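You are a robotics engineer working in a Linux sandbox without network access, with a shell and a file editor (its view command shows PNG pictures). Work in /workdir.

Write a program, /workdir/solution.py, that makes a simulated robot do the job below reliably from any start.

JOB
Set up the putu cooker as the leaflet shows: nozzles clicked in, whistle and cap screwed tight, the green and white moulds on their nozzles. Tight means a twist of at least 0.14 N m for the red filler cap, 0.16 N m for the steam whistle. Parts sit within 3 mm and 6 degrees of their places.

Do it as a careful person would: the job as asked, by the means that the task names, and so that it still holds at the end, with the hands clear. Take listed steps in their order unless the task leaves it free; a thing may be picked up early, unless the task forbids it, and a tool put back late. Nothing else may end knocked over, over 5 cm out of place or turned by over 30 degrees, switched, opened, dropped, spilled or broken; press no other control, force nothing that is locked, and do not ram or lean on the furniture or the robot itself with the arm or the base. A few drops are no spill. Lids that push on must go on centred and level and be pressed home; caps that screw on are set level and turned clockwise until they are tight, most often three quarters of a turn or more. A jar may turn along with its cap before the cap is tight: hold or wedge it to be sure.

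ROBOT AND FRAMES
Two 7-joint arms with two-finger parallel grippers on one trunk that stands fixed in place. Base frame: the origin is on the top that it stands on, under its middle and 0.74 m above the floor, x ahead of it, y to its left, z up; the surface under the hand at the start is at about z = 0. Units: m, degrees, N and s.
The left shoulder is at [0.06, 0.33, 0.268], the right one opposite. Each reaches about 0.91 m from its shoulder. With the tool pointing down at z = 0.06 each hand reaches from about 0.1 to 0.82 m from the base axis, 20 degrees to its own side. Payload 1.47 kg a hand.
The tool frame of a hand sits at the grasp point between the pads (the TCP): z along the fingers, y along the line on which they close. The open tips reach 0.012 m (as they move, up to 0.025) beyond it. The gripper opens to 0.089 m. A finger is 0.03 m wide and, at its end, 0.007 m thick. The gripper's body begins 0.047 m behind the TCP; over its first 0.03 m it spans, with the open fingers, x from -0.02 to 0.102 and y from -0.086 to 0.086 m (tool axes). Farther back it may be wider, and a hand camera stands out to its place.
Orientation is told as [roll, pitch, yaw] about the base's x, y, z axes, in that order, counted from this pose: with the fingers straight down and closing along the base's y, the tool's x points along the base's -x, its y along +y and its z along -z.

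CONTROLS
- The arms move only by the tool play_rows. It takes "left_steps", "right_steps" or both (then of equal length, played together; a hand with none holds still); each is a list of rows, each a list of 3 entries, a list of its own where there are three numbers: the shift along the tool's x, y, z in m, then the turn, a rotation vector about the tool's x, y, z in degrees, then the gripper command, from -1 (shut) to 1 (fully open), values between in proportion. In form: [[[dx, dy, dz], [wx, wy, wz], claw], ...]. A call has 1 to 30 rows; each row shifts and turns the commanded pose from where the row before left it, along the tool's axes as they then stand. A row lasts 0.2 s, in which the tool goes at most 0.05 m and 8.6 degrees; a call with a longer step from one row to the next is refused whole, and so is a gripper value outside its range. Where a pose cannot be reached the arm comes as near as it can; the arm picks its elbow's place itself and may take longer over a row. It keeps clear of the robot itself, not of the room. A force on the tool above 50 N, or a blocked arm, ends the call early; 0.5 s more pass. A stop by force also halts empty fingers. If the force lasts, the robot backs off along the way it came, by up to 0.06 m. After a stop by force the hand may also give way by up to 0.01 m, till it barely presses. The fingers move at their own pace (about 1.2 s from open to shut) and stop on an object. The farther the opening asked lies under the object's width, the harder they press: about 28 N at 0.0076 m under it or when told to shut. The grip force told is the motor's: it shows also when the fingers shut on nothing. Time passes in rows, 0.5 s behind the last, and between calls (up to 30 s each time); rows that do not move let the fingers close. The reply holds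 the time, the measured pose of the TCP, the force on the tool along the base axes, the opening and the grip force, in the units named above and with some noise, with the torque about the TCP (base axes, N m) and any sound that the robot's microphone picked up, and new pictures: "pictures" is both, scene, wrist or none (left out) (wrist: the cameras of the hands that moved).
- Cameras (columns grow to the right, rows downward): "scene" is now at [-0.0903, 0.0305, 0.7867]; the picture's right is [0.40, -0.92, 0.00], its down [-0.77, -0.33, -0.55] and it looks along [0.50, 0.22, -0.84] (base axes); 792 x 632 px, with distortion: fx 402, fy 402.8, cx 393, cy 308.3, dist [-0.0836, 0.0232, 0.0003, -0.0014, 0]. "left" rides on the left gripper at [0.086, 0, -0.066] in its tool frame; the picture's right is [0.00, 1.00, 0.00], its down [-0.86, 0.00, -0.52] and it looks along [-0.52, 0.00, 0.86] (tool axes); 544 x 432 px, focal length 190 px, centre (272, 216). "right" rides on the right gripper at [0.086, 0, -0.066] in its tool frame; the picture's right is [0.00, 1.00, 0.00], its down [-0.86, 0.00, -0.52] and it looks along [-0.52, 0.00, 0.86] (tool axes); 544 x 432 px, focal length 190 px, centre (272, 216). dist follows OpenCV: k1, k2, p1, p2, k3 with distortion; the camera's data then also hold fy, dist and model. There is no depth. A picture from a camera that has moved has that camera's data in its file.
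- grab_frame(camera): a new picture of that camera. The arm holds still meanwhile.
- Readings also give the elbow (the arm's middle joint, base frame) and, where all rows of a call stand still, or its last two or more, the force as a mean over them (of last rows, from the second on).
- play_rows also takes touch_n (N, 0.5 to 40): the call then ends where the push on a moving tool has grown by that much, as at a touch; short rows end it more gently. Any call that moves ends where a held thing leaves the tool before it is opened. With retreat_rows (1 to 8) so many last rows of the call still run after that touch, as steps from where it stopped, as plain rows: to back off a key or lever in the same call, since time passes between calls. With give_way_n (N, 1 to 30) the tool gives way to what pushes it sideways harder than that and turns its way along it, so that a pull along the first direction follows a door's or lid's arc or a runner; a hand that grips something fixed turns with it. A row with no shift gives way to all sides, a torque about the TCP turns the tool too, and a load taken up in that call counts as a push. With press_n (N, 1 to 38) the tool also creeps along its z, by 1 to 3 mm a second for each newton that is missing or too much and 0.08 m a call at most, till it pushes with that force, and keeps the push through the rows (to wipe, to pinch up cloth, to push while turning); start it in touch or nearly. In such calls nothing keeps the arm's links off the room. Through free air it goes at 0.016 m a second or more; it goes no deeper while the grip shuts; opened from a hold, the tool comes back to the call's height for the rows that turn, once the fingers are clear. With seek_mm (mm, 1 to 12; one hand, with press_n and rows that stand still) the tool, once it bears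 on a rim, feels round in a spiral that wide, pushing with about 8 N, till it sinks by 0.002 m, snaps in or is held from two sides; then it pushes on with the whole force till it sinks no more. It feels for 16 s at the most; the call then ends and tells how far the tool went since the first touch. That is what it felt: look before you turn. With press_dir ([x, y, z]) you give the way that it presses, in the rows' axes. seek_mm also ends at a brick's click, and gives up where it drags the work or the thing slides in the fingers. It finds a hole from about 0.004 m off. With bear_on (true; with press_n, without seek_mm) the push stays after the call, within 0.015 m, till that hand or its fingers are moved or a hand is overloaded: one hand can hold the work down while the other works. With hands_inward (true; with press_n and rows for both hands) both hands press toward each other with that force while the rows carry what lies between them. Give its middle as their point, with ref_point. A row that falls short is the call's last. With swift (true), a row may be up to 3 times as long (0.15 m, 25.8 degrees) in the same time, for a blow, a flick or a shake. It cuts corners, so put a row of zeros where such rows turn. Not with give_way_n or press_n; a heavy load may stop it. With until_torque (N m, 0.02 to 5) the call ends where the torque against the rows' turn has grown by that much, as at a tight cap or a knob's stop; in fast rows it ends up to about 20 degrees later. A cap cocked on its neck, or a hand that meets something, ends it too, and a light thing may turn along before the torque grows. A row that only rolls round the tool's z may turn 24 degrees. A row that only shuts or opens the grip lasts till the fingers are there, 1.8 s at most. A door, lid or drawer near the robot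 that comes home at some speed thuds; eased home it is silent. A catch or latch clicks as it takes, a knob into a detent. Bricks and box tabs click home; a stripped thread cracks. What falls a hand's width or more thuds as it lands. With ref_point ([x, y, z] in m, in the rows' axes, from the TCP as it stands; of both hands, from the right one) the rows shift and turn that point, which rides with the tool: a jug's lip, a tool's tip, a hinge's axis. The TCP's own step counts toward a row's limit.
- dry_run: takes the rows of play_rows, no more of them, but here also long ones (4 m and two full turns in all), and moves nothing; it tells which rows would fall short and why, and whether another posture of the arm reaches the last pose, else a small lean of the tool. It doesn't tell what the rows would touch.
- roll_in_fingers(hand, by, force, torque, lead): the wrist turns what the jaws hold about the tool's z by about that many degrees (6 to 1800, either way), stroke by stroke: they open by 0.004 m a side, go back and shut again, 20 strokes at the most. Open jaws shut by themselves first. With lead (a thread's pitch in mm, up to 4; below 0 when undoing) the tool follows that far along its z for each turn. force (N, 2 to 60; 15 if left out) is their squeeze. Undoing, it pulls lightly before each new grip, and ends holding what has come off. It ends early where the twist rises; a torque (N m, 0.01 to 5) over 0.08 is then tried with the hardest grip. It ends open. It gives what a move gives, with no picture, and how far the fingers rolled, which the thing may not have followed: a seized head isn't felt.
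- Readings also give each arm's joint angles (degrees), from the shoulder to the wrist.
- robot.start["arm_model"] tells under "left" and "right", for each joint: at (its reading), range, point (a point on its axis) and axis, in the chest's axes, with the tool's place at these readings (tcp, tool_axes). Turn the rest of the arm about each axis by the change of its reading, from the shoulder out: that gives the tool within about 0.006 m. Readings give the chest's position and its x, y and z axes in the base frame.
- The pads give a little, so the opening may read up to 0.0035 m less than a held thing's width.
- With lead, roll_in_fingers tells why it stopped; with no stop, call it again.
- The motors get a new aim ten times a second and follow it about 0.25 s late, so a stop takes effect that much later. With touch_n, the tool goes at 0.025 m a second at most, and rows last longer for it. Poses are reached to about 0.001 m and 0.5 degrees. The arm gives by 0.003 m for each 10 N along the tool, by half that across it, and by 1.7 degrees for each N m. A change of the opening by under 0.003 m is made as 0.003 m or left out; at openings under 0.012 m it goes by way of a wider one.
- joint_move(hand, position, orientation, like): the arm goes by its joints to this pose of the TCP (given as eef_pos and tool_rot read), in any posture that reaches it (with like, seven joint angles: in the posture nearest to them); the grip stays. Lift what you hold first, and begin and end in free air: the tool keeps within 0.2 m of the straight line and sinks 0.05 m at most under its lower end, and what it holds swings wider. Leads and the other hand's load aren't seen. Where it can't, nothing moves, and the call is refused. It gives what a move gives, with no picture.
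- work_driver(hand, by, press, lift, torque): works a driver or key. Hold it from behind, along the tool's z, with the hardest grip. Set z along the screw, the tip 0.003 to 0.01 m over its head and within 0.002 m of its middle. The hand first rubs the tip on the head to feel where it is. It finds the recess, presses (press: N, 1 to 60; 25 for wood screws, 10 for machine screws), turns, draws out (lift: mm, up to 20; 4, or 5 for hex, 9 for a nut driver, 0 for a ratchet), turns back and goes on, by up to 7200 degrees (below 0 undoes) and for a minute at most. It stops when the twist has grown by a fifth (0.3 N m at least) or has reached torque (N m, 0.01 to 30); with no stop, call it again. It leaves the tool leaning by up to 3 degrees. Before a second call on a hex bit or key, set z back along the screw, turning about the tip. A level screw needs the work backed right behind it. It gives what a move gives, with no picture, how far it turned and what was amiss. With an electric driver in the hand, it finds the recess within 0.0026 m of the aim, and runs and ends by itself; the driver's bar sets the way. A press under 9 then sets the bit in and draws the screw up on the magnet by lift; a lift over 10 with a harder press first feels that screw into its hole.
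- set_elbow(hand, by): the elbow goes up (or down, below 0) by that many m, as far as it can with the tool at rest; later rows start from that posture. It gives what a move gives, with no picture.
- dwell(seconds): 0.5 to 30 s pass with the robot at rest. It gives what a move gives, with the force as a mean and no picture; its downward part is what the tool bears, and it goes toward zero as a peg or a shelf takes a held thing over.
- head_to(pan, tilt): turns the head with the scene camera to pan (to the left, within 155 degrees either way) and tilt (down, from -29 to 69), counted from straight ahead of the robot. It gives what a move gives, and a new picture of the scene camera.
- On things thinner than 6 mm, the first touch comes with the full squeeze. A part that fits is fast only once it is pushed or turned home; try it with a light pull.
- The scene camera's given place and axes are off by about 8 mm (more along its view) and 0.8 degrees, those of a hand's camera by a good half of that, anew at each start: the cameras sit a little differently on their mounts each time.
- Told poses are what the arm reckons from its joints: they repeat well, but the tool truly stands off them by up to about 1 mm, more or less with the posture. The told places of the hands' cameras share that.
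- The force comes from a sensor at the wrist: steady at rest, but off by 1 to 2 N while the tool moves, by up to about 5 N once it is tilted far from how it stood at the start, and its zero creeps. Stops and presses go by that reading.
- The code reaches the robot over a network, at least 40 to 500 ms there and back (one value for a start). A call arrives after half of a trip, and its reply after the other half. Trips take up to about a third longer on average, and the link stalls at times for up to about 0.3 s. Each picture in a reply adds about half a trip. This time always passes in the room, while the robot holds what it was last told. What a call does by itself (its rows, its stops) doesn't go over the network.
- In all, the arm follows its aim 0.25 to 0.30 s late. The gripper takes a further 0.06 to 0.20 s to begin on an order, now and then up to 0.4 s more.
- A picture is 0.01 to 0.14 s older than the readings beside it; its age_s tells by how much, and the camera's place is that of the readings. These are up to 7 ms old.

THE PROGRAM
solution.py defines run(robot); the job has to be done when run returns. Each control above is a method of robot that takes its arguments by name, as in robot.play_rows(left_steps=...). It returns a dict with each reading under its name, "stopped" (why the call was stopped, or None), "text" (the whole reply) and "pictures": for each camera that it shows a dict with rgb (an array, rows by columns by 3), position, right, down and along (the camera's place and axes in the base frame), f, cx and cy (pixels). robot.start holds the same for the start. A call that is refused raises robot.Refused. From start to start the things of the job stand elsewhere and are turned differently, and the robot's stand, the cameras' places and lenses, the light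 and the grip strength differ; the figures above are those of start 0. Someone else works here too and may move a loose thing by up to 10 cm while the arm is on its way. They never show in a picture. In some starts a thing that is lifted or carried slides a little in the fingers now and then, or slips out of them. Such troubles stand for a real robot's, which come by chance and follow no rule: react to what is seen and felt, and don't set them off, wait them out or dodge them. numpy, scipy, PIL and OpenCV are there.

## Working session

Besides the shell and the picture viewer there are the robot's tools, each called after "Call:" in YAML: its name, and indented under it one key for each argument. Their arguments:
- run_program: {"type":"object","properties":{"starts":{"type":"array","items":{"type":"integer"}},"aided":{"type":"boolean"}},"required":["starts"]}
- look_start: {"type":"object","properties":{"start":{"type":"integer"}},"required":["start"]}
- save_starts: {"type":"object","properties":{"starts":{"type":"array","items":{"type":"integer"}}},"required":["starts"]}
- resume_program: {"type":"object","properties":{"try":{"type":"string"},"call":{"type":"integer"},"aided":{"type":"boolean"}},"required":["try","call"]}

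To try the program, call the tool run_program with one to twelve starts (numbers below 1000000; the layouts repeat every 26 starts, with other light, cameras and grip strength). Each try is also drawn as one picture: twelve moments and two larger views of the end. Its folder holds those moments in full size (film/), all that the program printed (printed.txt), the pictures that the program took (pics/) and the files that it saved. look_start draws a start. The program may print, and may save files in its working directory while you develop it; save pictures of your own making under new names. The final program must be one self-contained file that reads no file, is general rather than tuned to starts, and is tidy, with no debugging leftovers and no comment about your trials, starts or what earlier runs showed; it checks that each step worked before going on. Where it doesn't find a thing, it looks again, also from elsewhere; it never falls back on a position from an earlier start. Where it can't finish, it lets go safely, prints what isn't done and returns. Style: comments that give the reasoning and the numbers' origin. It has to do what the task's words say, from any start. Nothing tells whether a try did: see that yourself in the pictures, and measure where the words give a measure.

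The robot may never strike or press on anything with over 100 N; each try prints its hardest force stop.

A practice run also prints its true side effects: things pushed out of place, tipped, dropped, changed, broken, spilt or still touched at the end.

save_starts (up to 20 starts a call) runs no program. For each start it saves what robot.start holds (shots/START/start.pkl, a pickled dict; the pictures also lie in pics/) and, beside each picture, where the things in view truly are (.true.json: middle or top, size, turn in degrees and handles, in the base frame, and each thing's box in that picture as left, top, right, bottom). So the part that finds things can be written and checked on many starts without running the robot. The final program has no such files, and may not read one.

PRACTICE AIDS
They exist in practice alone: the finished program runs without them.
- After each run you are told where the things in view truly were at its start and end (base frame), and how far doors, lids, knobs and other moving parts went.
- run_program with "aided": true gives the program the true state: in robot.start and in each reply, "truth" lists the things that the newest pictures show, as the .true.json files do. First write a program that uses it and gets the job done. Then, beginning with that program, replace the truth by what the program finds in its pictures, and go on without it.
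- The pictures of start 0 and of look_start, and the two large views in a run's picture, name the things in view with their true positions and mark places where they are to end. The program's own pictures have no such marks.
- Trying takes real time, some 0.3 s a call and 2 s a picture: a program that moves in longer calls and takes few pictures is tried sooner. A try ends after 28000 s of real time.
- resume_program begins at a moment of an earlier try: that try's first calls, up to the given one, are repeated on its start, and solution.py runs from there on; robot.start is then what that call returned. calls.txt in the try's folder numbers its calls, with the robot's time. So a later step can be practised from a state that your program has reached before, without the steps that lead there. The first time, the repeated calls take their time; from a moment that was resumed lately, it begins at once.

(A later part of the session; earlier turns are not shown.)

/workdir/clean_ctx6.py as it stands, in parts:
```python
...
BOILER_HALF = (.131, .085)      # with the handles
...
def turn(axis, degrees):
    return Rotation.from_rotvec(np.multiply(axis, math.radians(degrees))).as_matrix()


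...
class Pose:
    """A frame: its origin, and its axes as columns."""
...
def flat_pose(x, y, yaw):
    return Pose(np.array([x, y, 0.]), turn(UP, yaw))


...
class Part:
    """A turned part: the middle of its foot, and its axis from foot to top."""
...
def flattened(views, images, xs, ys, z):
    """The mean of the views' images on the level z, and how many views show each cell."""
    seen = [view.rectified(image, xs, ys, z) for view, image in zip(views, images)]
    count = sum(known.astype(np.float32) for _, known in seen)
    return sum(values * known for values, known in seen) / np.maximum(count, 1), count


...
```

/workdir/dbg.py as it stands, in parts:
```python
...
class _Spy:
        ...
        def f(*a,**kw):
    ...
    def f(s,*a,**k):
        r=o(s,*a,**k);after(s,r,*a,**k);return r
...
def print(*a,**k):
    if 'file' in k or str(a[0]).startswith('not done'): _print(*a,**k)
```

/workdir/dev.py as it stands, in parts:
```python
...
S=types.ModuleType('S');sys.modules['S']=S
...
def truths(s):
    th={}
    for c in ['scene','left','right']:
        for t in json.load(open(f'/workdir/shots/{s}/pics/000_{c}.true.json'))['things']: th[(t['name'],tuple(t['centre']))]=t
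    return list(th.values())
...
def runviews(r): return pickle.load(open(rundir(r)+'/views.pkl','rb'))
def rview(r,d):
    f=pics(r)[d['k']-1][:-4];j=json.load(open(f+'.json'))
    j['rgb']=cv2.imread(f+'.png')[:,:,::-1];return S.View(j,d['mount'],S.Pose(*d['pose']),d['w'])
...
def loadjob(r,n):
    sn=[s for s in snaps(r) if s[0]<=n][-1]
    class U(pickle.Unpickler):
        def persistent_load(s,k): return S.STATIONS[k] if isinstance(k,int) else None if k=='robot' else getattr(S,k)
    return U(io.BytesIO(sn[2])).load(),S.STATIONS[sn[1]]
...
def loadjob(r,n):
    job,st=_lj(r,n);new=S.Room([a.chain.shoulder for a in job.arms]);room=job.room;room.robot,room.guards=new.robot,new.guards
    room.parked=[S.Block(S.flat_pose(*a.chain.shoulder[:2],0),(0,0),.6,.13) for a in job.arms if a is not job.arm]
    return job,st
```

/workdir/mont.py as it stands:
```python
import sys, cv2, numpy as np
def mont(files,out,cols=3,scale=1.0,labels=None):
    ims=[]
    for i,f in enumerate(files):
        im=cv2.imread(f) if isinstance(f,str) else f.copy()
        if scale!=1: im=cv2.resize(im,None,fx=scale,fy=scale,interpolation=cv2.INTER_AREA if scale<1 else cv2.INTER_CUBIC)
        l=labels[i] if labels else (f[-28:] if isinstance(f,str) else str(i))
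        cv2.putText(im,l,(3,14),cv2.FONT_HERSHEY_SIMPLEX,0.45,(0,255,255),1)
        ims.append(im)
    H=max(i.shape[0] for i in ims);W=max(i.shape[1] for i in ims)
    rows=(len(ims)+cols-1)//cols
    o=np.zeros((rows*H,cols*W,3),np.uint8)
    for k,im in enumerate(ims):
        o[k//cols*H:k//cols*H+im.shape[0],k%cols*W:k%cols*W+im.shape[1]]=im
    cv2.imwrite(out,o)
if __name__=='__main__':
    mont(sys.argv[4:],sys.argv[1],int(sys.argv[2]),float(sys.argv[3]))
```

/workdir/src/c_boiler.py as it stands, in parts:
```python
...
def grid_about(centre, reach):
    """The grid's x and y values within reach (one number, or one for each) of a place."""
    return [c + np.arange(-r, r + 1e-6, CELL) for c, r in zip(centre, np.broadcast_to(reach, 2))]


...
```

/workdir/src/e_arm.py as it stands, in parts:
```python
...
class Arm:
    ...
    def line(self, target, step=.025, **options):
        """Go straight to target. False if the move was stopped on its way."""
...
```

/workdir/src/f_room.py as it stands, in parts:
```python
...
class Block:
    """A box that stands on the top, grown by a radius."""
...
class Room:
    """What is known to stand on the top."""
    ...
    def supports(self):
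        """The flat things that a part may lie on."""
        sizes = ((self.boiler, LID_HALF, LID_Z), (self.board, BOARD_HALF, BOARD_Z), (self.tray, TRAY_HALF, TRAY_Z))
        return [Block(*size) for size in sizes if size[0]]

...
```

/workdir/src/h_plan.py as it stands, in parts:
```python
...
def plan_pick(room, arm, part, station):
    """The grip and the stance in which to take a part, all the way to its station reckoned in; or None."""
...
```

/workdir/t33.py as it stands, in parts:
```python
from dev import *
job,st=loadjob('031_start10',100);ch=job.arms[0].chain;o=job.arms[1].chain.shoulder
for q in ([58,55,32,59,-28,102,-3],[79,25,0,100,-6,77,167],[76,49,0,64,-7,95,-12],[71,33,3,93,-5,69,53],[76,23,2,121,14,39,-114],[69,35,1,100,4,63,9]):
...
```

View /workdir/start0/pics/000_scene.png

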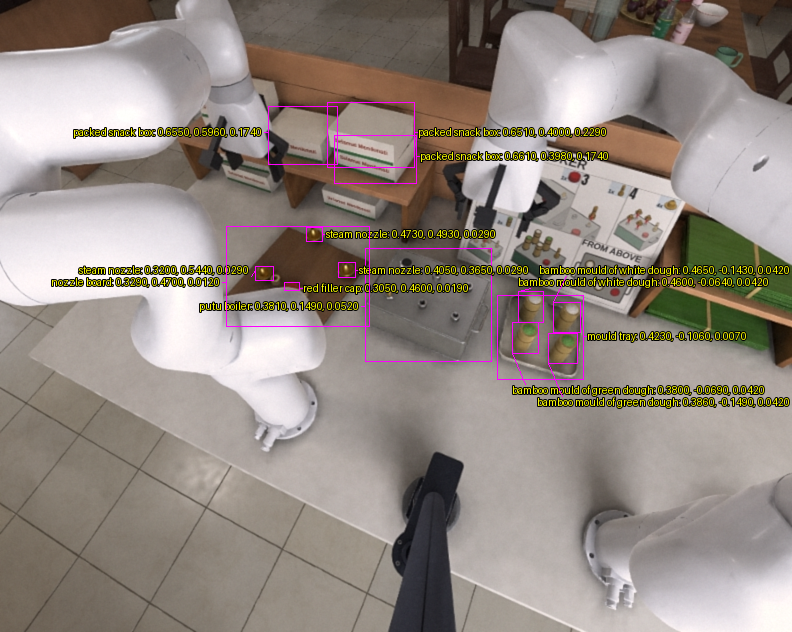

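```bash
cd /workdir && cat > t35.py <<'E'
from dev import *
names=set()
for s in range(16):
    T=truths(s)
    b=[t for t in T if t['name']=='putu boiler']
    l=[t for t in T if t['name']=='leaflet']
    names|={t['name'] for t in T}
    print(s,[ (np.round(t['centre'],3).tolist()) for t in b][:1],[(np.round(t['centre'],3).tolist(),t.get('size'),t.get('yaw')) for t in l][:1], sorted({(round(t['centre'][0],2),round(t['centre'][1],2)) for t in T if 'snack' in t['name']}))
print(names)
print([t for t in truths(9) if t['name']=='leaflet'])
E
python3 t35.py; cat src/b_vision.py
```

```text
0 [[0.381, 0.149, 0.052]] [] [(0.65, 0.4), (0.66, 0.4), (0.66, 0.6)]
1 [[0.349, 0.036, 0.052]] [] [(0.65, 0.3), (0.66, 0.3), (0.66, 0.35), (0.66, 0.5)]
2 [[0.344, 0.082, 0.052]] [([0.642, -0.075, 0.133], [0.42, 0.193, 0.265], -94.0)] [(0.65, 0.35), (0.66, 0.35), (0.66, 0.4), (0.66, 0.55)]
3 [[0.377, 0.14, 0.052]] [([0.648, 0.014, 0.133], [0.42, 0.193, 0.265], -91.0)] [(0.65, 0.4)]
4 [[0.377, 0.131, 0.052]] [([0.648, 0.023, 0.133], [0.42, 0.193, 0.265], -90.0)] [(0.65, 0.4), (0.65, 0.6), (0.66, 0.4)]
5 [[0.341, 0.04, 0.052]] [] [(0.65, 0.3), (0.65, 0.5), (0.66, 0.3), (0.66, 0.35)]
6 [[0.345, 0.131, 0.052]] [([0.65, -0.02, 0.133], [0.42, 0.193, 0.265], -91.0)] [(0.65, 0.4), (0.66, 0.4)]
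7 [[0.368, 0.095, 0.052]] [([0.642, 0.0, 0.133], [0.42, 0.193, 0.265], -89.0)] [(0.65, 0.35), (0.66, 0.35)]
8 [[0.239, 0.479, 0.052]] [([0.483, 0.315, 0.133], [0.42, 0.193, 0.265], -95.0)] []
9 [[0.361, 0.138, 0.052]] [] [(0.65, 0.4), (0.65, 0.6), (0.66, 0.4)]
10 [[0.331, 0.001, 0.052]] [([0.641, -0.133, 0.133], [0.42, 0.193, 0.265], -93.0)] [(0.65, 0.25), (0.66, 0.25)]
11 [[0.355, 0.138, 0.052]] [([0.655, -0.03, 0.133], [0.42, 0.193, 0.265], -90.0)] []
12 [[0.39, 0.049, 0.052]] [([0.655, -0.105, 0.133], [0.42, 0.193, 0.265], -90.0)] [(0.65, 0.3), (0.65, 0.5), (0.66, 0.3)]
13 [[0.383, 0.048, 0.052]] [([0.651, -0.12, 0.133], [0.42, 0.193, 0.265], -90.0)] [(0.65, 0.3), (0.66, 0.3)]
14 [[0.375, 0.105, 0.052]] [([0.655, 0.024, 0.133], [0.42, 0.193, 0.265], -90.0)] [(0.65, 0.4), (0.66, 0.4)]
15 [[0.363, 0.132, 0.052]] [([0.646, -0.028, 0.133], [0.42, 0.193, 0.265], -92.0)] [(0.65, 0.4), (0.66, 0.4)]
{'steam nozzle', 'putu boiler', 'bamboo mould of green dough', 'packed snack box', 'banana leaf bundle', 'nozzle board', 'leaflet', 'steam whistle', 'mould tray', 'bamboo mould of white dough', 'red filler cap'}
[]


# ---------------------------------------------------------------- pictures

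def sample(image, uv):
    return map_coordinates(image, [uv[..., 1], uv[..., 0]], order=1, mode="nearest")


def ramp(value, low, high):
    return np.clip((value - low) / (high - low), 0, 1).astype(np.float32)


def fill_hull(mask, uv):
    """Paint the convex hull of these pixel places, to a sixteenth of a pixel."""
    corners = np.round(np.clip(uv, -2000, 3000) * 16).astype(np.int32)
    cv2.fillConvexPoly(mask, cv2.convexHull(corners), 1, shift=4)


def grown(mask, pixels):
    return cv2.dilate(mask, cv2.getStructuringElement(cv2.MORPH_ELLIPSE, (2 * pixels + 1,) * 2))


def white_balanced(rgb):
    """Take out the colour cast: the top and the boiler, which fill most of a picture, are grey."""
    log = np.log(rgb[::4, ::4] + 6).reshape(-1, 3)
    chroma = (log[:, [0, 2]] - log[:, [1]])[log.mean(1) > math.log(55)]
    cast = np.array([.03, -.04])
    for radius in (.2, .12, .08, .06):
        near = chroma[np.linalg.norm(chroma - cast, axis=1) < radius]
        if len(near) > 50:
            cast = np.median(near, axis=0)
    return rgb * np.exp([-cast[0], 0, -cast[1]]).astype(np.float32)


class View:
    """A picture as a pinhole view, with maps (0 to 1) of the colours that matter."""

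    def __init__(self, picture, mount, tool, width):
        self.focal = np.array([picture["f"], picture.get("fy", picture["f"])])
        self.middle = np.array([picture["cx"], picture["cy"]])
        rgb = picture["rgb"]
        axes = np.column_stack([picture["right"], picture["down"], picture["along"]])
        self.told = Pose(np.asarray(picture["position"], float), Rotation.from_matrix(axes).as_matrix())
        self.mount(mount)
        self.tool = tool
        self.shape = rgb.shape[:2]
        self.rgb = white_balanced(cv2.GaussianBlur(rgb.astype(np.float32), (0, 0), .7))
        self.grey = self.rgb.mean(2)
        r, g, b = cv2.split(self.rgb)
        # Brass and bamboo lack blue far more than wood does. Brightness counts only up to a
        # middle grey, so that the pale highlights on brass still pass.
        yellow = (g - b - .5 * np.abs(r - g)) / (np.minimum(g, 120) + 10)
        self.brass = ramp(yellow, .16, .30) * ramp((r - g) / (g + 10), -.08, 0)
        self.bamboo = ramp(yellow, .09, .17) * ramp((r - g) / (g + 10), -.05, .03)
        self.red = ramp((r - g - np.abs(g - b)) / (r + 10), .18, .42)
        self.green = ramp((g - r) / (g + 10), .05, .2) * ramp((g - b) / (g + 10), .15, .3)
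        self.wood = ramp((r - b) / (r + 10), .17, .27) * (1 - ramp(yellow, .14, .22)) * (1 - self.red)
        self.hidden = self._gripper_mask(width)

    def mount(self, error):
        """Correct the told pose by a shift and a small turn (rad), both in the camera's axes."""
        self.camera = self.told @ Pose(error[:3], Rotation.from_rotvec(error[3:]).as_matrix())

    def _gripper_mask(self, width):
        mask = np.zeros(self.shape, np.uint8)
        palm = lattice([-.02, .022], [-.086, .086], [-.075, -.045])
        for block in finger_blocks(width) + [palm]:
            fill_hull(mask, self.project(self.tool.apply(block)))
        return grown(mask, 4)

    def colour(self, kind):
        return {"cap": self.red, "mould": self.bamboo}.get(kind, self.brass)

    def project(self, points):
        local = (points - self.camera.p) @ self.camera.R
        return local[..., :2] / np.maximum(local[..., 2:], .005) * self.focal + self.middle

    def on_level(self, uv, z):
        """Where the ray through a pixel meets the level z, or None if it runs too flat."""
        ray = unit(self.camera.R @ np.append((uv - self.middle) / self.focal, 1))
        return self.camera.p + ray * (z - self.camera.p[2]) / ray[2] if ray[2] < -.25 else None

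    def scale(self, point):
        """Pixels to a metre at this point."""
        return self.focal[0] / max((point - self.camera.p) @ self.camera.R[:, 2], .005)

    def inside(self, uv, margin=3):
        return ((uv >= margin) & (uv <= np.array(self.shape[::-1]) - 1 - margin)).all(-1)

    def shows(self, points, hidden=None):
        uv = self.project(points)
        return self.inside(uv) & (sample(self.hidden if hidden is None else hidden, uv) == 0)

    def silhouette(self, part, corner=np.zeros(2), shape=None, zoom=1):
        """The part's mask, in the whole picture or in a window from corner on."""
        mask = np.zeros(shape or self.shape, np.uint8)
        rings = (self.project(part.rings(32)) - corner) * zoom
        for lower, upper in zip(rings, rings[1:]):
            fill_hull(mask, np.vstack([lower, upper]))
        return mask

    def window(self, part, margin):
        """Corner and shape of the box of pixels round a part."""
        uv = np.clip(self.project(part.rings(12)).reshape(-1, 2), -150, np.array(self.shape[::-1]) + 150)
        corner = np.floor(uv.min(0) - margin).astype(int)
        return corner, tuple((np.ceil(uv.max(0) + margin).astype(int) - corner)[::-1])

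    def cover(self, parts, blocks=()):
        """What is hidden, with these parts and convex blocks (by their corners) as well."""
        mask = np.zeros(self.shape, np.uint8)
        for part in parts:
            mask |= self.silhouette(part)
        for block in blocks:
            if ((block - self.camera.p) @ self.camera.R[:, 2]).min() > .01:
                fill_hull(mask, self.project(block))
        return grown(mask, 2) | self.hidden

    def rectified(self, image, xs, ys, z):
        """The image as seen on a grid of the level z (rows along x), and where it is known."""
        points = lattice(xs, ys, [z]).reshape(len(xs), len(ys), 3)
        return sample(image, self.project(points)), self.shows(points)


def cut(image, corner, shape, outside):
    """A window of an image that may reach over its border."""
    shift = np.array([[1., 0, -corner[0]], [0, 1., -corner[1]]])
    return cv2.warpAffine(image, shift, shape[::-1], flags=cv2.INTER_NEAREST, borderValue=outside)


# ---------------------------------------------------------------- outlines

@dataclass
class Edges:
    """Points of a model, and the lines in a view on which they were seen."""
    view: View
    points: np.ndarray
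    seen: np.ndarray
    normal: np.ndarray

    def misfit(self, motion=None):
        points = self.points if motion is None else motion.apply(self.points)
        return ((self.view.project(points) - self.seen) * self.normal).sum(1)


def across(view, points, tangents):
    """Pixel places of points on a curve, and the curve's unit normals in the picture."""
    uv = view.project(points)
    along = unit(view.project(points + 1e-4 * tangents) - uv)
    return uv, along[:, ::-1] * [1, -1]


def outline(part, view):
    """Points on the part's outline, their pixel places and their outward normals."""
    eye = part.pose.inverse().apply(view.camera.p)
    step = max(.0012, 2 / view.scale(part.centre))
    points, tangents = [], []
    for radius, height in part.profile:
        ring = circle(radius, height, max(10, int(6.3 * radius / step)))
        points.append(ring)
        tangents.append(np.cross(UP, ring) / radius)
    for (r0, h0), (r1, h1) in zip(part.profile, part.profile[1:]):
        if h1 - h0 < .003:
            continue
        # A cone's two limbs lie where its tangent plane passes through the eye.
        cosine = (r0 - (r0 - r1) / (h1 - h0) * (eye[2] - h0)) / (math.hypot(*eye[:2]) + 1e-9)
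        for side in (-1, 1) if abs(cosine) < 1 else ():
            a = math.atan2(eye[1], eye[0]) + side * math.acos(cosine)
            ends = np.array([[r * math.cos(a), r * math.sin(a), h] for r, h in ((r0, h0), (r1, h1))])
            limb = np.linspace(*ends, int((h1 - h0) / step) + 3)[1:-1]
            points.append(limb)
            tangents.append(np.tile(unit(ends[1] - ends[0]), (len(limb), 1)))
    points = part.pose.apply(np.vstack(points))
    uv, normal = across(view, points, np.vstack(tangents) @ part.pose.R.T)
    corner, shape = view.window(part, 5)
    mask = view.silhouette(part, corner, (3 * shape[0], 3 * shape[1]), zoom=3)
    covered = [sample(mask, (uv + k * normal - corner) * 3).astype(int) for k in (-.8, .8, -3, 3)]
    flip = covered[1] > covered[0]
    keep = (covered[0] != covered[1]) & (np.where(flip, covered[2], covered[3]) == 0)
    return points[keep], uv[keep], np.where(flip[:, None], -normal, normal)[keep]


def search_lines(uv, normal, reach):
    """Places along each normal, a quarter pixel apart."""
    return uv[:, None] + np.arange(-reach, reach + .01, .25)[None, :, None] * normal[:, None]


def peaks(lines, strength, floor):
    """The strongest place on each line, between the samples, and whether it is a clear one."""
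    rows, best = np.arange(len(lines)), strength.argmax(1)
    k = np.clip(best, 1, strength.shape[1] - 2)
    before, at, after = strength[rows, k - 1], strength[rows, k], strength[rows, k + 1]
    shift = np.clip(.5 * (before - after) / np.minimum(before - 2 * at + after, -1e-9), -1, 1)
    return lines[rows, k] + shift[:, None] * (lines[:, 1] - lines[:, 0]), (best == k) & (at > floor)


def colour_edges(view, colour, points, uv, normal, reach, hidden):
    """Where the colour ends along each normal; the steepest change in RGB pins the place."""
    keep = view.inside(uv) & (sample(hidden, uv) == 0)
    points, uv, normal = points[keep], uv[keep], normal[keep]
    lines, n = search_lines(uv, normal, reach), normal[:, None]
    drop = sum(sample(colour, lines - k * n) - sample(colour, lines + k * n) for k in (1.5, 2.5)) / 2
    steep = np.sqrt(sum((sample(view.rgb[..., c], lines + .6 * n) - sample(view.rgb[..., c], lines - .6 * n)) ** 2
                        for c in range(3)))
    seen, clear = peaks(lines, ramp(drop, .25, .8) * steep, 2)
    clear &= sample(hidden, seen + 2 * normal) == 0
    return Edges(view, points[clear], seen[clear], normal[clear])


def level_circle(view, centre, radius, axes=np.eye(3)):
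    """Points of a circle, their pixel places and their outward normals."""
    ring = circle(radius, 0, 32)
    points = centre + ring @ axes.T
    uv, normal = across(view, points, np.cross(UP, ring) / radius @ axes.T)
    return points, uv, normal * np.sign(((uv - view.project(centre)) * normal).sum(1))[:, None]


def rim_edges(view, centre, radius, reach, hidden):
    """Where the rim of a dark, level opening shows as a step in brightness."""
    points, uv, normal = level_circle(view, centre, radius)
    keep = view.inside(uv) & (sample(hidden, uv) == 0)
    points, uv, normal = points[keep], uv[keep], normal[keep]
    lines, n = search_lines(uv, normal, reach), normal[:, None]
    rise = sample(view.grey, lines + .6 * n) - sample(view.grey, lines - .6 * n)
    seen, clear = peaks(lines, rise, 5)
    return Edges(view, points[clear], seen[clear], normal[clear])


def top_disc(part, view):
    """The rim of a nozzle's black opening or a mould's dough, if the top faces the camera.

    The normals point inwards, that is, out of the part's colour.
    """
    if part.kind not in TOP_DISC or unit(view.camera.p - part.top) @ part.axis < .45:
        return None
    if TOP_DISC[part.kind] * view.scale(part.top) < 2.5:
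        return None
    points, uv, normal = level_circle(view, part.top, TOP_DISC[part.kind], part.pose.R)
    return points, uv, -normal


def part_edges(part, view, reach, hidden):
    curves = [outline(part, view), top_disc(part, view)]
    return [colour_edges(view, view.colour(part.kind), *curve, reach, hidden) for curve in curves if curve]


def robust_fit(residuals, size, scale):
    return least_squares(residuals, np.zeros(size), loss="cauchy", f_scale=scale, x_scale=1e-3, max_nfev=12).x


def fit_part(part, views, hidden, reaches=(5, 3, 2, 2), axes=np.eye(3), slack=(.02,) * 3 + (30,) * 3):
    """Move a part till its outline lies on the edges in all views.

    slack tells how far it is expected to shift along and turn about the axes;
    0 holds it. A move of that size weighs as much as a misfit of five pixels.
    """
    first, slack = part, np.array(slack, float) * np.repeat([1, math.pi / 180], 3)
    free = np.flatnonzero(slack)
    total = np.zeros(len(free))

    def motion(x):
        full = np.zeros(6)
        full[free] = x
        R = Rotation.from_rotvec(axes @ full[3:]).as_matrix()
        return Pose(first.centre + axes @ full[:3] - R @ first.centre, R)

    for reach in reaches:
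        edges = [e for view, mask in zip(views, hidden) for e in part_edges(part, view, reach, mask)]
        if sum(len(e.points) for e in edges) < 12:
            break
        back = motion(total).inverse()

        def residuals(x):
            step = motion(total + x) @ back
            prior = np.repeat((total + x) / slack[free], 25)
            return np.concatenate([e.misfit(step) for e in edges] + [prior])

        total = total + robust_fit(residuals, len(free), reach / 3)
        part = first.moved(motion(total))
    return part


def agreement(part, view, hidden, least=.35):
    """The share of the part's outline (and top disc) on which a view shows an edge of its colour.

    Edges may lie 1.2 pixels or 0.9 mm off. None if the view shows under 12 points of it, or
    less than the share least.
    """
    tolerance = max(1.2, .0009 * view.scale(part.centre))
    shown = borne_out = total = 0
    for points, uv, normal in filter(None, (outline(part, view), top_disc(part, view))):
        keep = view.inside(uv) & (sample(hidden, uv) == 0) & (sample(hidden, uv + 3 * normal) == 0)
        edges = colour_edges(view, view.colour(part.kind), points[keep], uv[keep], normal[keep],
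                             tolerance + 1, hidden)
        borne_out += ramp(np.abs(edges.misfit()), tolerance + .5, tolerance - .5).sum()
        shown, total = shown + keep.sum(), total + len(uv)
    return float(borne_out / shown) if shown >= max(12, least * total) else None


def support(part, views, hidden):
    """The agreement over the views that show the part, with weight on the worst, and their number."""
    scores = [s for s in (agreement(part, v, h) for v, h in zip(views, hidden)) if s is not None]
    return ((np.mean(scores) + min(scores)) / 2 if scores else 0.), len(scores)


def fit_held(part, view, hidden, height_known):
    """Where a part sits between level jaws, if it may have slid down between them.

    The grasp tells its place to within 1 mm, and the few edges between the fingers can mislead.
    So a larger move counts only if the view bears it out far better.
    """
    def fitted(drop):
        fit = fit_part(part.at_height(part.foot[2] - drop), [view], [hidden], (4, 2, 2), level_axes(view.tool),
                       (.0015, .001, 0 if height_known else .003, 0, 2, 0))
        moved = max(math.dist(fit.foot, part.foot), math.dist(fit.top, part.top))
        return (agreement(fit, view, hidden, .15) or 0) - 15 * moved, moved, fit

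    best = fitted(0)
    if best[0] < .6 and not height_known:
        best = max(best, *map(fitted, (.003, .006, .009)), key=lambda entry: entry[0])
    score, moved, fit = best
    return fit if moved < .001 or score > max(.5, (agreement(part, view, hidden, 0) or 0) + .3) else part


# The tilts in which each part rests on a flat surface or against an edge.
REST_TILTS = {"cap": (0, 28, 60, 90), "whistle": (0, 75, 97, 115), "nozzle": (0, 35, 65, 95, 123),
              "mould": (0, 90)}


def match_part(kind, views, hidden, near, reach, levels):
    """The best match for a part with its middle within reach of near, at one of these heights.

    For each axis the outline is slid over every view at once; the best few are then fitted.
    Returns the part and its support.
    """
    steps = np.arange(-reach, reach + 1e-6, .002)
    centres = lattice(near[0] + steps, near[1] + steps, levels)
    middle = centres.mean(0)
    maps = []
    for view, mask in zip(views, hidden):
        shifts = view.project(centres) - view.project(middle)
        evidence = (2 * view.colour(kind) - 1) * (mask == 0)
        maps.append((view, evidence.astype(np.float32), shifts, int(min(np.abs(shifts).max(), 120)) + 2))
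    ranked = []
    for tilt in REST_TILTS[kind]:
        for azimuth in np.linspace(0, 360, max(1, round(18 * math.sin(math.radians(tilt)))), endpoint=False):
            guess = Part(kind, middle, UP).centred(middle, direction(tilt, azimuth))
            total = np.zeros(len(centres))
            for view, evidence, shifts, pad in maps:
                corner, shape = view.window(guess, 4)
                mask = view.silhouette(guess, corner, shape)
                field = cut(evidence, corner - pad, (shape[0] + 2 * pad, shape[1] + 2 * pad), 0)
                scores = cv2.matchTemplate(field, mask.astype(np.float32), cv2.TM_CCORR)
                total += sample(scores, shifts + pad) / view.scale(middle) ** 2
            ranked.append((total.max(), guess.centred(centres[total.argmax()], guess.axis)))
    ranked.sort(key=lambda entry: -entry[0])
    tried = []
    for _, guess in ranked:
        if len(tried) < 3 and all(angle_between(guess.axis, other.axis) > 30 for other in tried):
            tried.append(guess)
    fits = [fit_part(guess, views, hidden) for guess in tried]
    return max(((part, support(part, views, hidden)[0]) for part in fits), key=lambda entry: entry[1])
```

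```bash
cd /workdir && cat t29.py t14.py | head -80; cat src/c_boiler.py
```

```text
from t14 import *
import copy
seed=int(sys.argv[1]);rng=np.random.default_rng(seed);run=sys.argv[2];N=int(sys.argv[3])
SN=snaps(run);ims=[]
res=[]
base,_=loadjob(run,SN[0][0]);im=None
pts=[]
while len(res)<N:
    job,st=loadjob(run,SN[rng.integers(len(SN))][0]);room=job.room;room.doubt=0
    if any(p.same(st) for p in room.fitted): continue
    tilt={'cap':[0,0,90],'whistle':[96],'nozzle':[35,123],'mould':[90]}[st.kind];tilt=rng.choice(tilt)
    xy=np.array([rng.uniform(.1,room.back+.0),room.boiler.p[1]+rng.uniform(-.42,.5)])
    part=rest(st.kind,xy,tilt,rng.uniform(0,360),room.ground(xy));part=S.replace(part,dough=st.dough)
    cl=part.cloud(.003)
    solid=room.supports()+[S.Block(b.base,b.half,b.height,.055) for b in room.robot]+[b for b in room.blocks() if b.height>.2 and not b.radius]
    if min(b.distance(cl).min() for b in solid)<-.0005: continue
    d=S.cKDTree(room.cloud()).query(cl)[0].min()
    if d<.002: continue
    near=min(d,min(b.distance(cl).min() for b in solid if b.height>.02 and b.height!=room.ground(xy)))
    if near>.03: continue      # only tight places
    room.loose.append(part)
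    sp=st.moved(room.boiler).foot
    arms=sorted(job.arms,key=lambda a:max(.6,*(np.linalg.norm((p-a.chain.shoulder)[:2]) for p in (part.foot,sp)))-.01*(a.hand=='left'))
    r='exact' if S.plan_pick(room,arms[0],part,st) else 'rough' if S.plan_rough_pick(room,arms[0],part) else 'none'
    res.append(r);pts.append((cl,{'exact':(0,200,0),'rough':(255,0,0),'other':(255,0,255),'none':(0,0,255)}[r]))
    if r=='none': print(st.kind,tilt,part.centre,room.boiler.inverse().apply(part.centre),round(near,3))
from collections import Counter
print(Counter(res));cv2.imwrite(f'm{seed}.png',plan_img(base.room,pts,centre=(.3,base.room.boiler.p[1]+.05),span=.5,size=800)[130:620])
from dev import *
KIND={'steam nozzle':'nozzle','steam whistle':'whistle','red filler cap':'cap'}
def pitch(g): return round(np.degrees(np.arctan2(g.held.axis[0],-g.held.axis[2])))
class FA:
    def __init__(s,st,h): s.chain=S.Chain(st,h);s.hand=h
def rest(kind,xy,tilt,az,z):
    p=S.Part(kind,np.zeros(3),S.UP).centred(np.r_[xy,0.],S.direction(tilt,az));return p.at_height(p.foot[2]+z-p.rings()[...,2].min())
def mkroom(s):
    st=start(s);T=truths(s);arms=[FA(st,h) for h in ('left','right')];room=S.Room([a.chain.shoulder for a in arms])
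    g=lambda n:[S.flat_pose(*t['centre'][:2],t['yaw']) for t in T if t['name']==n]
    room.boiler=g('putu boiler')[0];room.board=(g('nozzle board') or [None])[0];room.back=.55 if s!=8 else .40
    return room,arms,T
if __name__=='__main__':
  for k in S.HOLDS:
    t=time.time();G=S.grips_for(k);print(k,len(G),round(time.time()-t,1),sorted({(g.width,pitch(g)) for g in G}).__len__(),[ (w,min(pitch(g) for g in G if g.width==w),max(pitch(g) for g in G if g.width==w)) for w in {g.width for g in G}])
  rng=np.random.default_rng(1)
  for s in [int(a) for a in sys.argv[1:]] or range(16):
    room,arms,T=mkroom(s);out=[];t0=time.time()
    for t in T:
        k=KIND.get(t['name'])
        if k:
            p=S.Part(k,np.zeros(3),S.UP).centred(np.array(t['centre']),S.direction(t['tilt'],rng.uniform(0,360)));low=min(q[2]-room.ground(q) for q in p.rings().reshape(-1,3));room.loose.append(p.at_height(p.foot[2]-low))
    for stn in S.STATIONS[:6]:
        c=[p for p in room.loose if p.kind==stn.kind]
        if not c: continue
        p=c[0];a=arms[0]
        try:
            g,sta=S.plan_pick(room,a,p,stn);c,fi,re=S.plan_places(room,a,[g],p,stn);rel=c[0]<fi.least[0];pl=(re if rel else fi).stance(0)
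            F=lambda q:'F' if abs(q.joints[4])>120 and q.joints[5]<0 else '';L=lambda q:round(S.angle_between(-q.pose.R[:,2],S.UP))
            if p.tilt>1 or pitch(g): out.append(f"{p.kind[:3]} t{p.tilt:.0f} r{np.linalg.norm((p.centre-a.chain.shoulder)[:2]):.2f} w{g.width*1e3:.0f} p{pitch(g)} l{L(sta)}{F(sta)}/{L(pl)}{F(pl)} c{c[0]:.1f}"+(' RELAY' if rel else ''))
        except S.Setback as e: out.append(f'{p.kind} t{p.tilt:.0f} NONE')
        room.loose.remove(p);room.fitted.append(stn)
    print(s,round(time.time()-t0),' | '.join(out))


# ---------------------------------------------------------------- finding the boiler

CELL = .002     # the grid on which pictures are laid flat


def grid_about(centre, reach):
    """The grid's x and y values within reach (one number, or one for each) of a place."""
    return [c + np.arange(-r, r + 1e-6, CELL) for c, r in zip(centre, np.broadcast_to(reach, 2))]


def ring_mean(image, inner, outer):
    """The mean between two radii round each cell of the grid."""
    steps = np.arange(-round(outer / CELL), round(outer / CELL) + 1) * CELL
    radius = np.hypot(*np.meshgrid(steps, steps))
    kernel = ((radius >= inner) & (radius <= outer)).astype(np.float32)
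    return cv2.filter2D(image, -1, kernel / kernel.sum())


def mark_map(view, mark, xs, ys):
    """How much each place looks like this fitting or part seen from above: 0 to 1, a third where unseen."""
    if mark.kind in ("socket", "neck"):
        grey, known = view.rectified(view.grey, xs, ys, mark.top[2])
        radii = (.004, .007, .016) if mark.kind == "socket" else (.009, .014, .024)
        darkness = 1 - ring_mean(grey, 0, radii[0]) / (ring_mean(grey, *radii[1:]) + 8)
        likeness = ramp(darkness, .05, .7)
    else:
        colour, known = view.rectified(view.colour(mark.kind), xs, ys, mark.centre[2])
        radius = np.median(mark.profile[:, 0])
        likeness = ramp(ring_mean(colour, 0, radius) - 2 * ring_mean(colour, 3 * radius, 4 * radius), 0, 1)
    return np.where(known, np.sqrt(likeness), 1 / 3).astype(np.float32)


def marks_of(fitted):
    """The topmost thing at each of the lid's six places."""
    return list({tuple(part.foot[:2]): part for part in FITTINGS + fitted}.values())


def spot_boiler(view, fitted, centre, reach, yaws):
    """Slide and turn the pattern of the lid's six marks over the flattened view: the best pose and its score."""
    xs, ys = grid_about(centre, np.add(reach, .09))
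    marks = marks_of(fitted)
    maps = {kind: mark_map(view, mark, xs, ys) for kind, mark in {mark.kind: mark for mark in marks}.items()}
    # A camera that is not yet calibrated misjudges the pattern's size by a cell or two.
    maps = {kind: (likeness + grown(likeness, 1) + grown(likeness, 2)) / 3 for kind, likeness in maps.items()}
    rim, best = round(.09 / CELL), (-1, None)
    for yaw in yaws:
        total = 0
        for mark in marks:
            i, j = np.round(turn(UP, yaw) @ mark.foot / CELL).astype(int)[:2] + rim
            total = total + maps[mark.kind][i:i + len(xs) - 2 * rim, j:j + len(ys) - 2 * rim]
        i, j = np.unravel_index(total.argmax(), total.shape)
        if total[i, j] > best[0]:
            best = total[i, j], flat_pose(xs[i + rim], ys[j + rim], yaw)
    return best[1], float(best[0]) / len(marks)


def spot_again(view, boiler, fitted, reach):
    """The same within reach and 15 degrees of an earlier pose."""
    return spot_boiler(view, fitted, boiler.p, reach, boiler.yaw + np.arange(-15, 16, 1.5))


def boiler_guesses(views, fitted):
    """Each view's best pose for the boiler; those that the other views bear out come first."""
    guesses = [spot_boiler(view, fitted, view.tool.p, .35, np.arange(0, 360, 3))[0] for view in views]
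    guesses.sort(key=lambda guess: -sum(spot_again(view, guess, fitted, .012)[1] for view in views))
    return [guess for k, guess in enumerate(guesses)
            if all(np.linalg.norm(guess.apply(STUD + (0,)) - other.apply(STUD + (0,))) > .03 for other in guesses[:k])]


def mark_centres(view, boiler, fitted):
    """Where each mark shows best within 8 mm of its place, as a pair of crossed edges."""
    edges = []
    for mark in (mark.moved(boiler) for mark in marks_of(fitted)):
        xs, ys = grid_about(mark.foot, .04)
        likeness = mark_map(view, mark, xs, ys).ravel()
        places = lattice(xs, ys, [(mark.top if mark.kind in ("socket", "neck") else mark.centre)[2]])
        likeness[np.linalg.norm(places - places.mean(0), axis=1) > .0081] = 0
        if likeness.max() > .55:
            seen = view.project(places[likeness > .9 * likeness.max()].mean(0))
            edges.append(Edges(view, np.tile(places.mean(0), (2, 1)), np.tile(seen, (2, 1)), np.eye(2)))
    return edges


def boiler_edges(view, boiler, fitted, reach, held=None):
    """The edges of the six marks in a view: the dark bores and neck, or the outlines of what covers them."""
    marks = [mark.moved(boiler) for mark in marks_of(fitted)]
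    in_hand = [held.moved(view.tool)] if held else []
    edges = []
    for mark in marks:
        nearer = [other for other in marks if other is not mark and other.kind in SEAT_Z]
        hidden = view.cover(nearer + in_hand)
        if mark.kind in ("socket", "neck"):
            # Seen at more than 50 degrees, a bore shows mostly its shiny wall.
            if mark.kind == "neck" or angle_between(unit(view.camera.p - mark.top), UP) < 50:
                edges.append(rim_edges(view, mark.top, TOP_DISC[mark.kind], reach, hidden))
        elif view.shows(mark.top[None])[0]:
            edges += part_edges(mark, view, reach, hidden)
    return edges


def matches(views, boiler, fitted, held=None):
    """For each mark that fits in a view, its number of edge points within 1.2 pixels of their places: 12 or more."""
    counts = [(np.abs(e.misfit()) < 1.2).sum() for view in views for e in boiler_edges(view, boiler, fitted, 2.5, held)]
    return [count for count in counts if count >= 12]


def nudged(boiler, x):
    """The boiler's pose after a shift by x[0], x[1] and a turn that moves its far marks by x[2]."""
    return boiler @ flat_pose(x[0], x[1], math.degrees(x[2] / .08))


def fit_boiler(views, boiler, fitted, held):
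    """The boiler's pose from these views, beginning within a few millimetres; and the matches for it."""
    for reach in (5, 3, 2, 1.5):
        edges, back = [e for view in views for e in boiler_edges(view, boiler, fitted, reach, held)], boiler.inverse()
        boiler = nudged(boiler, robust_fit(
            lambda x: np.concatenate([e.misfit(nudged(boiler, x) @ back) for e in edges] + [x / .002]), 3, reach / 3))
    return boiler, matches(views, boiler, fitted, held)


def track_boiler(views, boiler, fitted, held):
    """The boiler's pose, if it is still within 25 mm and 15 degrees of the last one; else None.

    Chance matches have a dozen or two of points each, true ones from 30 to over 100.
    """
    guesses = [boiler] + [spot_again(view, boiler, fitted, .025)[0] for view in views]
    pose, counts = max((fit_boiler(views, guess, fitted, held) for guess in guesses), key=lambda fit: sum(fit[1]))
    return pose if sum(count >= 25 for count in counts) >= 3 else None


def calibrate(views, boiler, fitted):
    """How the camera sits on its mount, and the boiler's pose, from views of it from several sides.

    A wrong mount shifts the boiler in a way that turns with the hand, so the two can be told apart;
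    the known size of the pattern gives the camera's height. None if under three views bear it out.
    """
    mount = np.zeros(6)
    for view in views:
        view.mount(mount)
    poses = [spot_again(view, boiler, fitted, .03)[0] for view in views]
    for reach in (None, None, 4, 3, 2, 1.5, 1.5):
        edges = [(e, pose.inverse()) for view, pose in zip(views, poses) for e in
                 (boiler_edges(view, pose, fitted, reach) if reach else mark_centres(view, pose, fitted))]

        def residuals(x):
            for view in views:
                view.mount(mount + x[3:])
            pose = nudged(boiler, x)
            # The mount is told to be off by about 3 mm and 0.005 rad in each axis. Only that tells
            # a turn of the camera from one of the boiler, so it comes in shares too small to be outliers.
            prior = (mount + x[3:]) / np.repeat([.003, .005], 3)
            return np.concatenate([e.misfit(pose @ back) for e, back in edges] + [np.repeat(prior / 15, 450)])

        x = robust_fit(residuals, 9, reach / 3 if reach else 4)
        residuals(x)
        mount, boiler = mount + x[3:], nudged(boiler, x)
        poses = [boiler] * len(views)
    good = sum(len(matches([view], boiler, fitted)) >= 3 for view in views)
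    return (mount, boiler) if good >= 3 else None
```

```bash
cd /workdir && cat > t36.py <<'E'
from t14 import *
ob=S.Room.blocks
MODE=[0]
def blocks(self):
    b=self.robot+self.parked+self.supports()
    if self.boiler: b.append(S.Block(self.boiler,(S.BOILER_HALF[0],.04 if MODE[0]<2 else .03),S.LID_Z-.012))
    if MODE[0]==0: b.append(S.Block(S.flat_pose(self.back+1,0,0),(1,2),S.FURNITURE_Z))
    else:
        y0,y1=self.boiler.p[1]-.3,self.boiler.p[1]+.11
        b.append(S.Block(S.flat_pose(self.back+1,y1+1,0),(1,1),S.FURNITURE_Z))
        b.append(S.Block(S.flat_pose(self.back+1,y0-1,0),(1,1),S.FURNITURE_Z))
        R=S.turn([0,1,0],30)
        b.append(S.Block(S.Pose(np.array([self.back,0,0])+R[:,0]*.1,R),(.1,2),.33))
    b.append(S.Block(S.flat_pose(self.back+1.15,0,0),(1,2),S.FURNITURE_Z+.1))
    return b
S.Room.blocks=blocks
for r,n in (('032_start13',500),('032_start9',1500),('032_start12',1500),('031_start5',1200)):
    job,st=loadjob(r,n);room=job.room;room.doubt=0
    V=runviews(r)
    c=[p for p in room.loose if p.kind==st.kind and p.tilt>60]
    if not c:
        for d in V[::-1]:
            c=[S.Part(*p) for p in d['loose'] if p[0]==st.kind and p[2][2]<.5]
            if c: room.loose.append(c[0]);break
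    part=c[0];print(r,part.kind,part.centre,part.axis,room.back,room.boiler.p,round(room.boiler.yaw),len(room.fitted))
    for MODE[0] in (0,1,2):
      for arm in job.arms:
        room.parked=[S.Block(S.flat_pose(*a.chain.shoulder[:2],0),(0,0),.6,.13) for a in job.arms if a is not arm]
        print('  ',MODE,arm.hand,[f(room,arm,part) is not None for f in (lambda *a:S.plan_pick(*a,st),S.plan_rough_pick,S.plan_push)])
E
time python3 t36.py
```

```text
032_start13 nozzle [0.4374 0.1778 0.0158] [ 0.6222 -0.5883 -0.5166] 0.5480904761904761 [0.3857 0.0467 0.    ] -88 5
   [0] left [False, False, False]
   [0] right [False, False, False]
   [1] left [False, False, False]
   [1] right [False, False, False]
   [2] left [False, False, False]
   [2] right [False, False, False]
032_start9 mould [0.4972 0.0955 0.0195] [-0.9979  0.0639  0.0096] 0.5435518018560925 [0.3606 0.1383 0.    ] -90 9
   [0] left [False, False, False]
   [0] right [False, False, False]
   [1] left [True, True, True]
   [1] right [True, True, True]
   [2] left [True, True, True]
   [2] right [True, True, True]
032_start12 mould [0.5135 0.0526 0.017 ] [0.9884 0.1514 0.0074] 0.544680912626931 [0.3897 0.0493 0.    ] -90 9
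   [0] left [False, False, False]
   [0] right [False, False, False]
   [1] left [False, False, False]
   [1] right [False, False, False]
   [2] left [False, False, False]
   [2] right [False, False, False]
031_start5 mould [ 0.5153 -0.0166  0.017 ] [-0.9994  0.0342  0.002 ] 0.5478666382007786 [0.3414 0.0396 0.    ] -22 8
   [0] left [False, False, False]
   [0] right [False, False, False]
   [1] left [True, True, True]
   [1] right [True, True, True]
   [2] left [True, True, True]
   [2] right [True, True, True]
real	2m14.338s
user	2m15.218s
sys	0m1.550s
```

```bash
cd /workdir && cat > t37.py <<'E'
from dev import *
rows=[]
for r in ('031_start10','031_start2','031_start7','032_start9','032_start12','032_start1'):
    V=runviews(r);views=[rview(r,d) for d in V[:4]]
    d=V[-1];b=S.Pose(*d['boiler']);back=d['back']
    xs,ys=S.grid_about(np.array([back+.07,b.p[1]-.05]),(.17,.5))
    wood,c=S.flattened(views,[v.wood for v in views],xs,ys,0)
    rgb=np.dstack([S.flattened(views,[v.rgb[...,k] for v in views],xs,ys,0)[0] for k in (2,1,0)])
    im=np.hstack([rgb.clip(0,255).astype(np.uint8)[::-1,::-1],np.repeat((wood*255).astype(np.uint8)[::-1,::-1,None],3,2)]).copy()
    L=[t for d in V for t in d['truth'] or [] if t['name']=='leaflet']
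    for y in ([L[0]['centre'][1]-.21,L[0]['centre'][1]+.21] if L else []):
        for o in (0,len(ys)): cv2.line(im,(o+int((ys[-1]-y)/.002),0),(o+int((ys[-1]-y)/.002),170),(255,0,255),1)
    cv2.line(im,(0,int((xs[-1]-back)/.002)),(1002,int((xs[-1]-back)/.002)),(0,255,0),1)
    rows.append(im[:170,:1000])
cv2.imwrite('m.png',np.vstack(rows))
E
python3 t37.py
```

```text
(no output)
```

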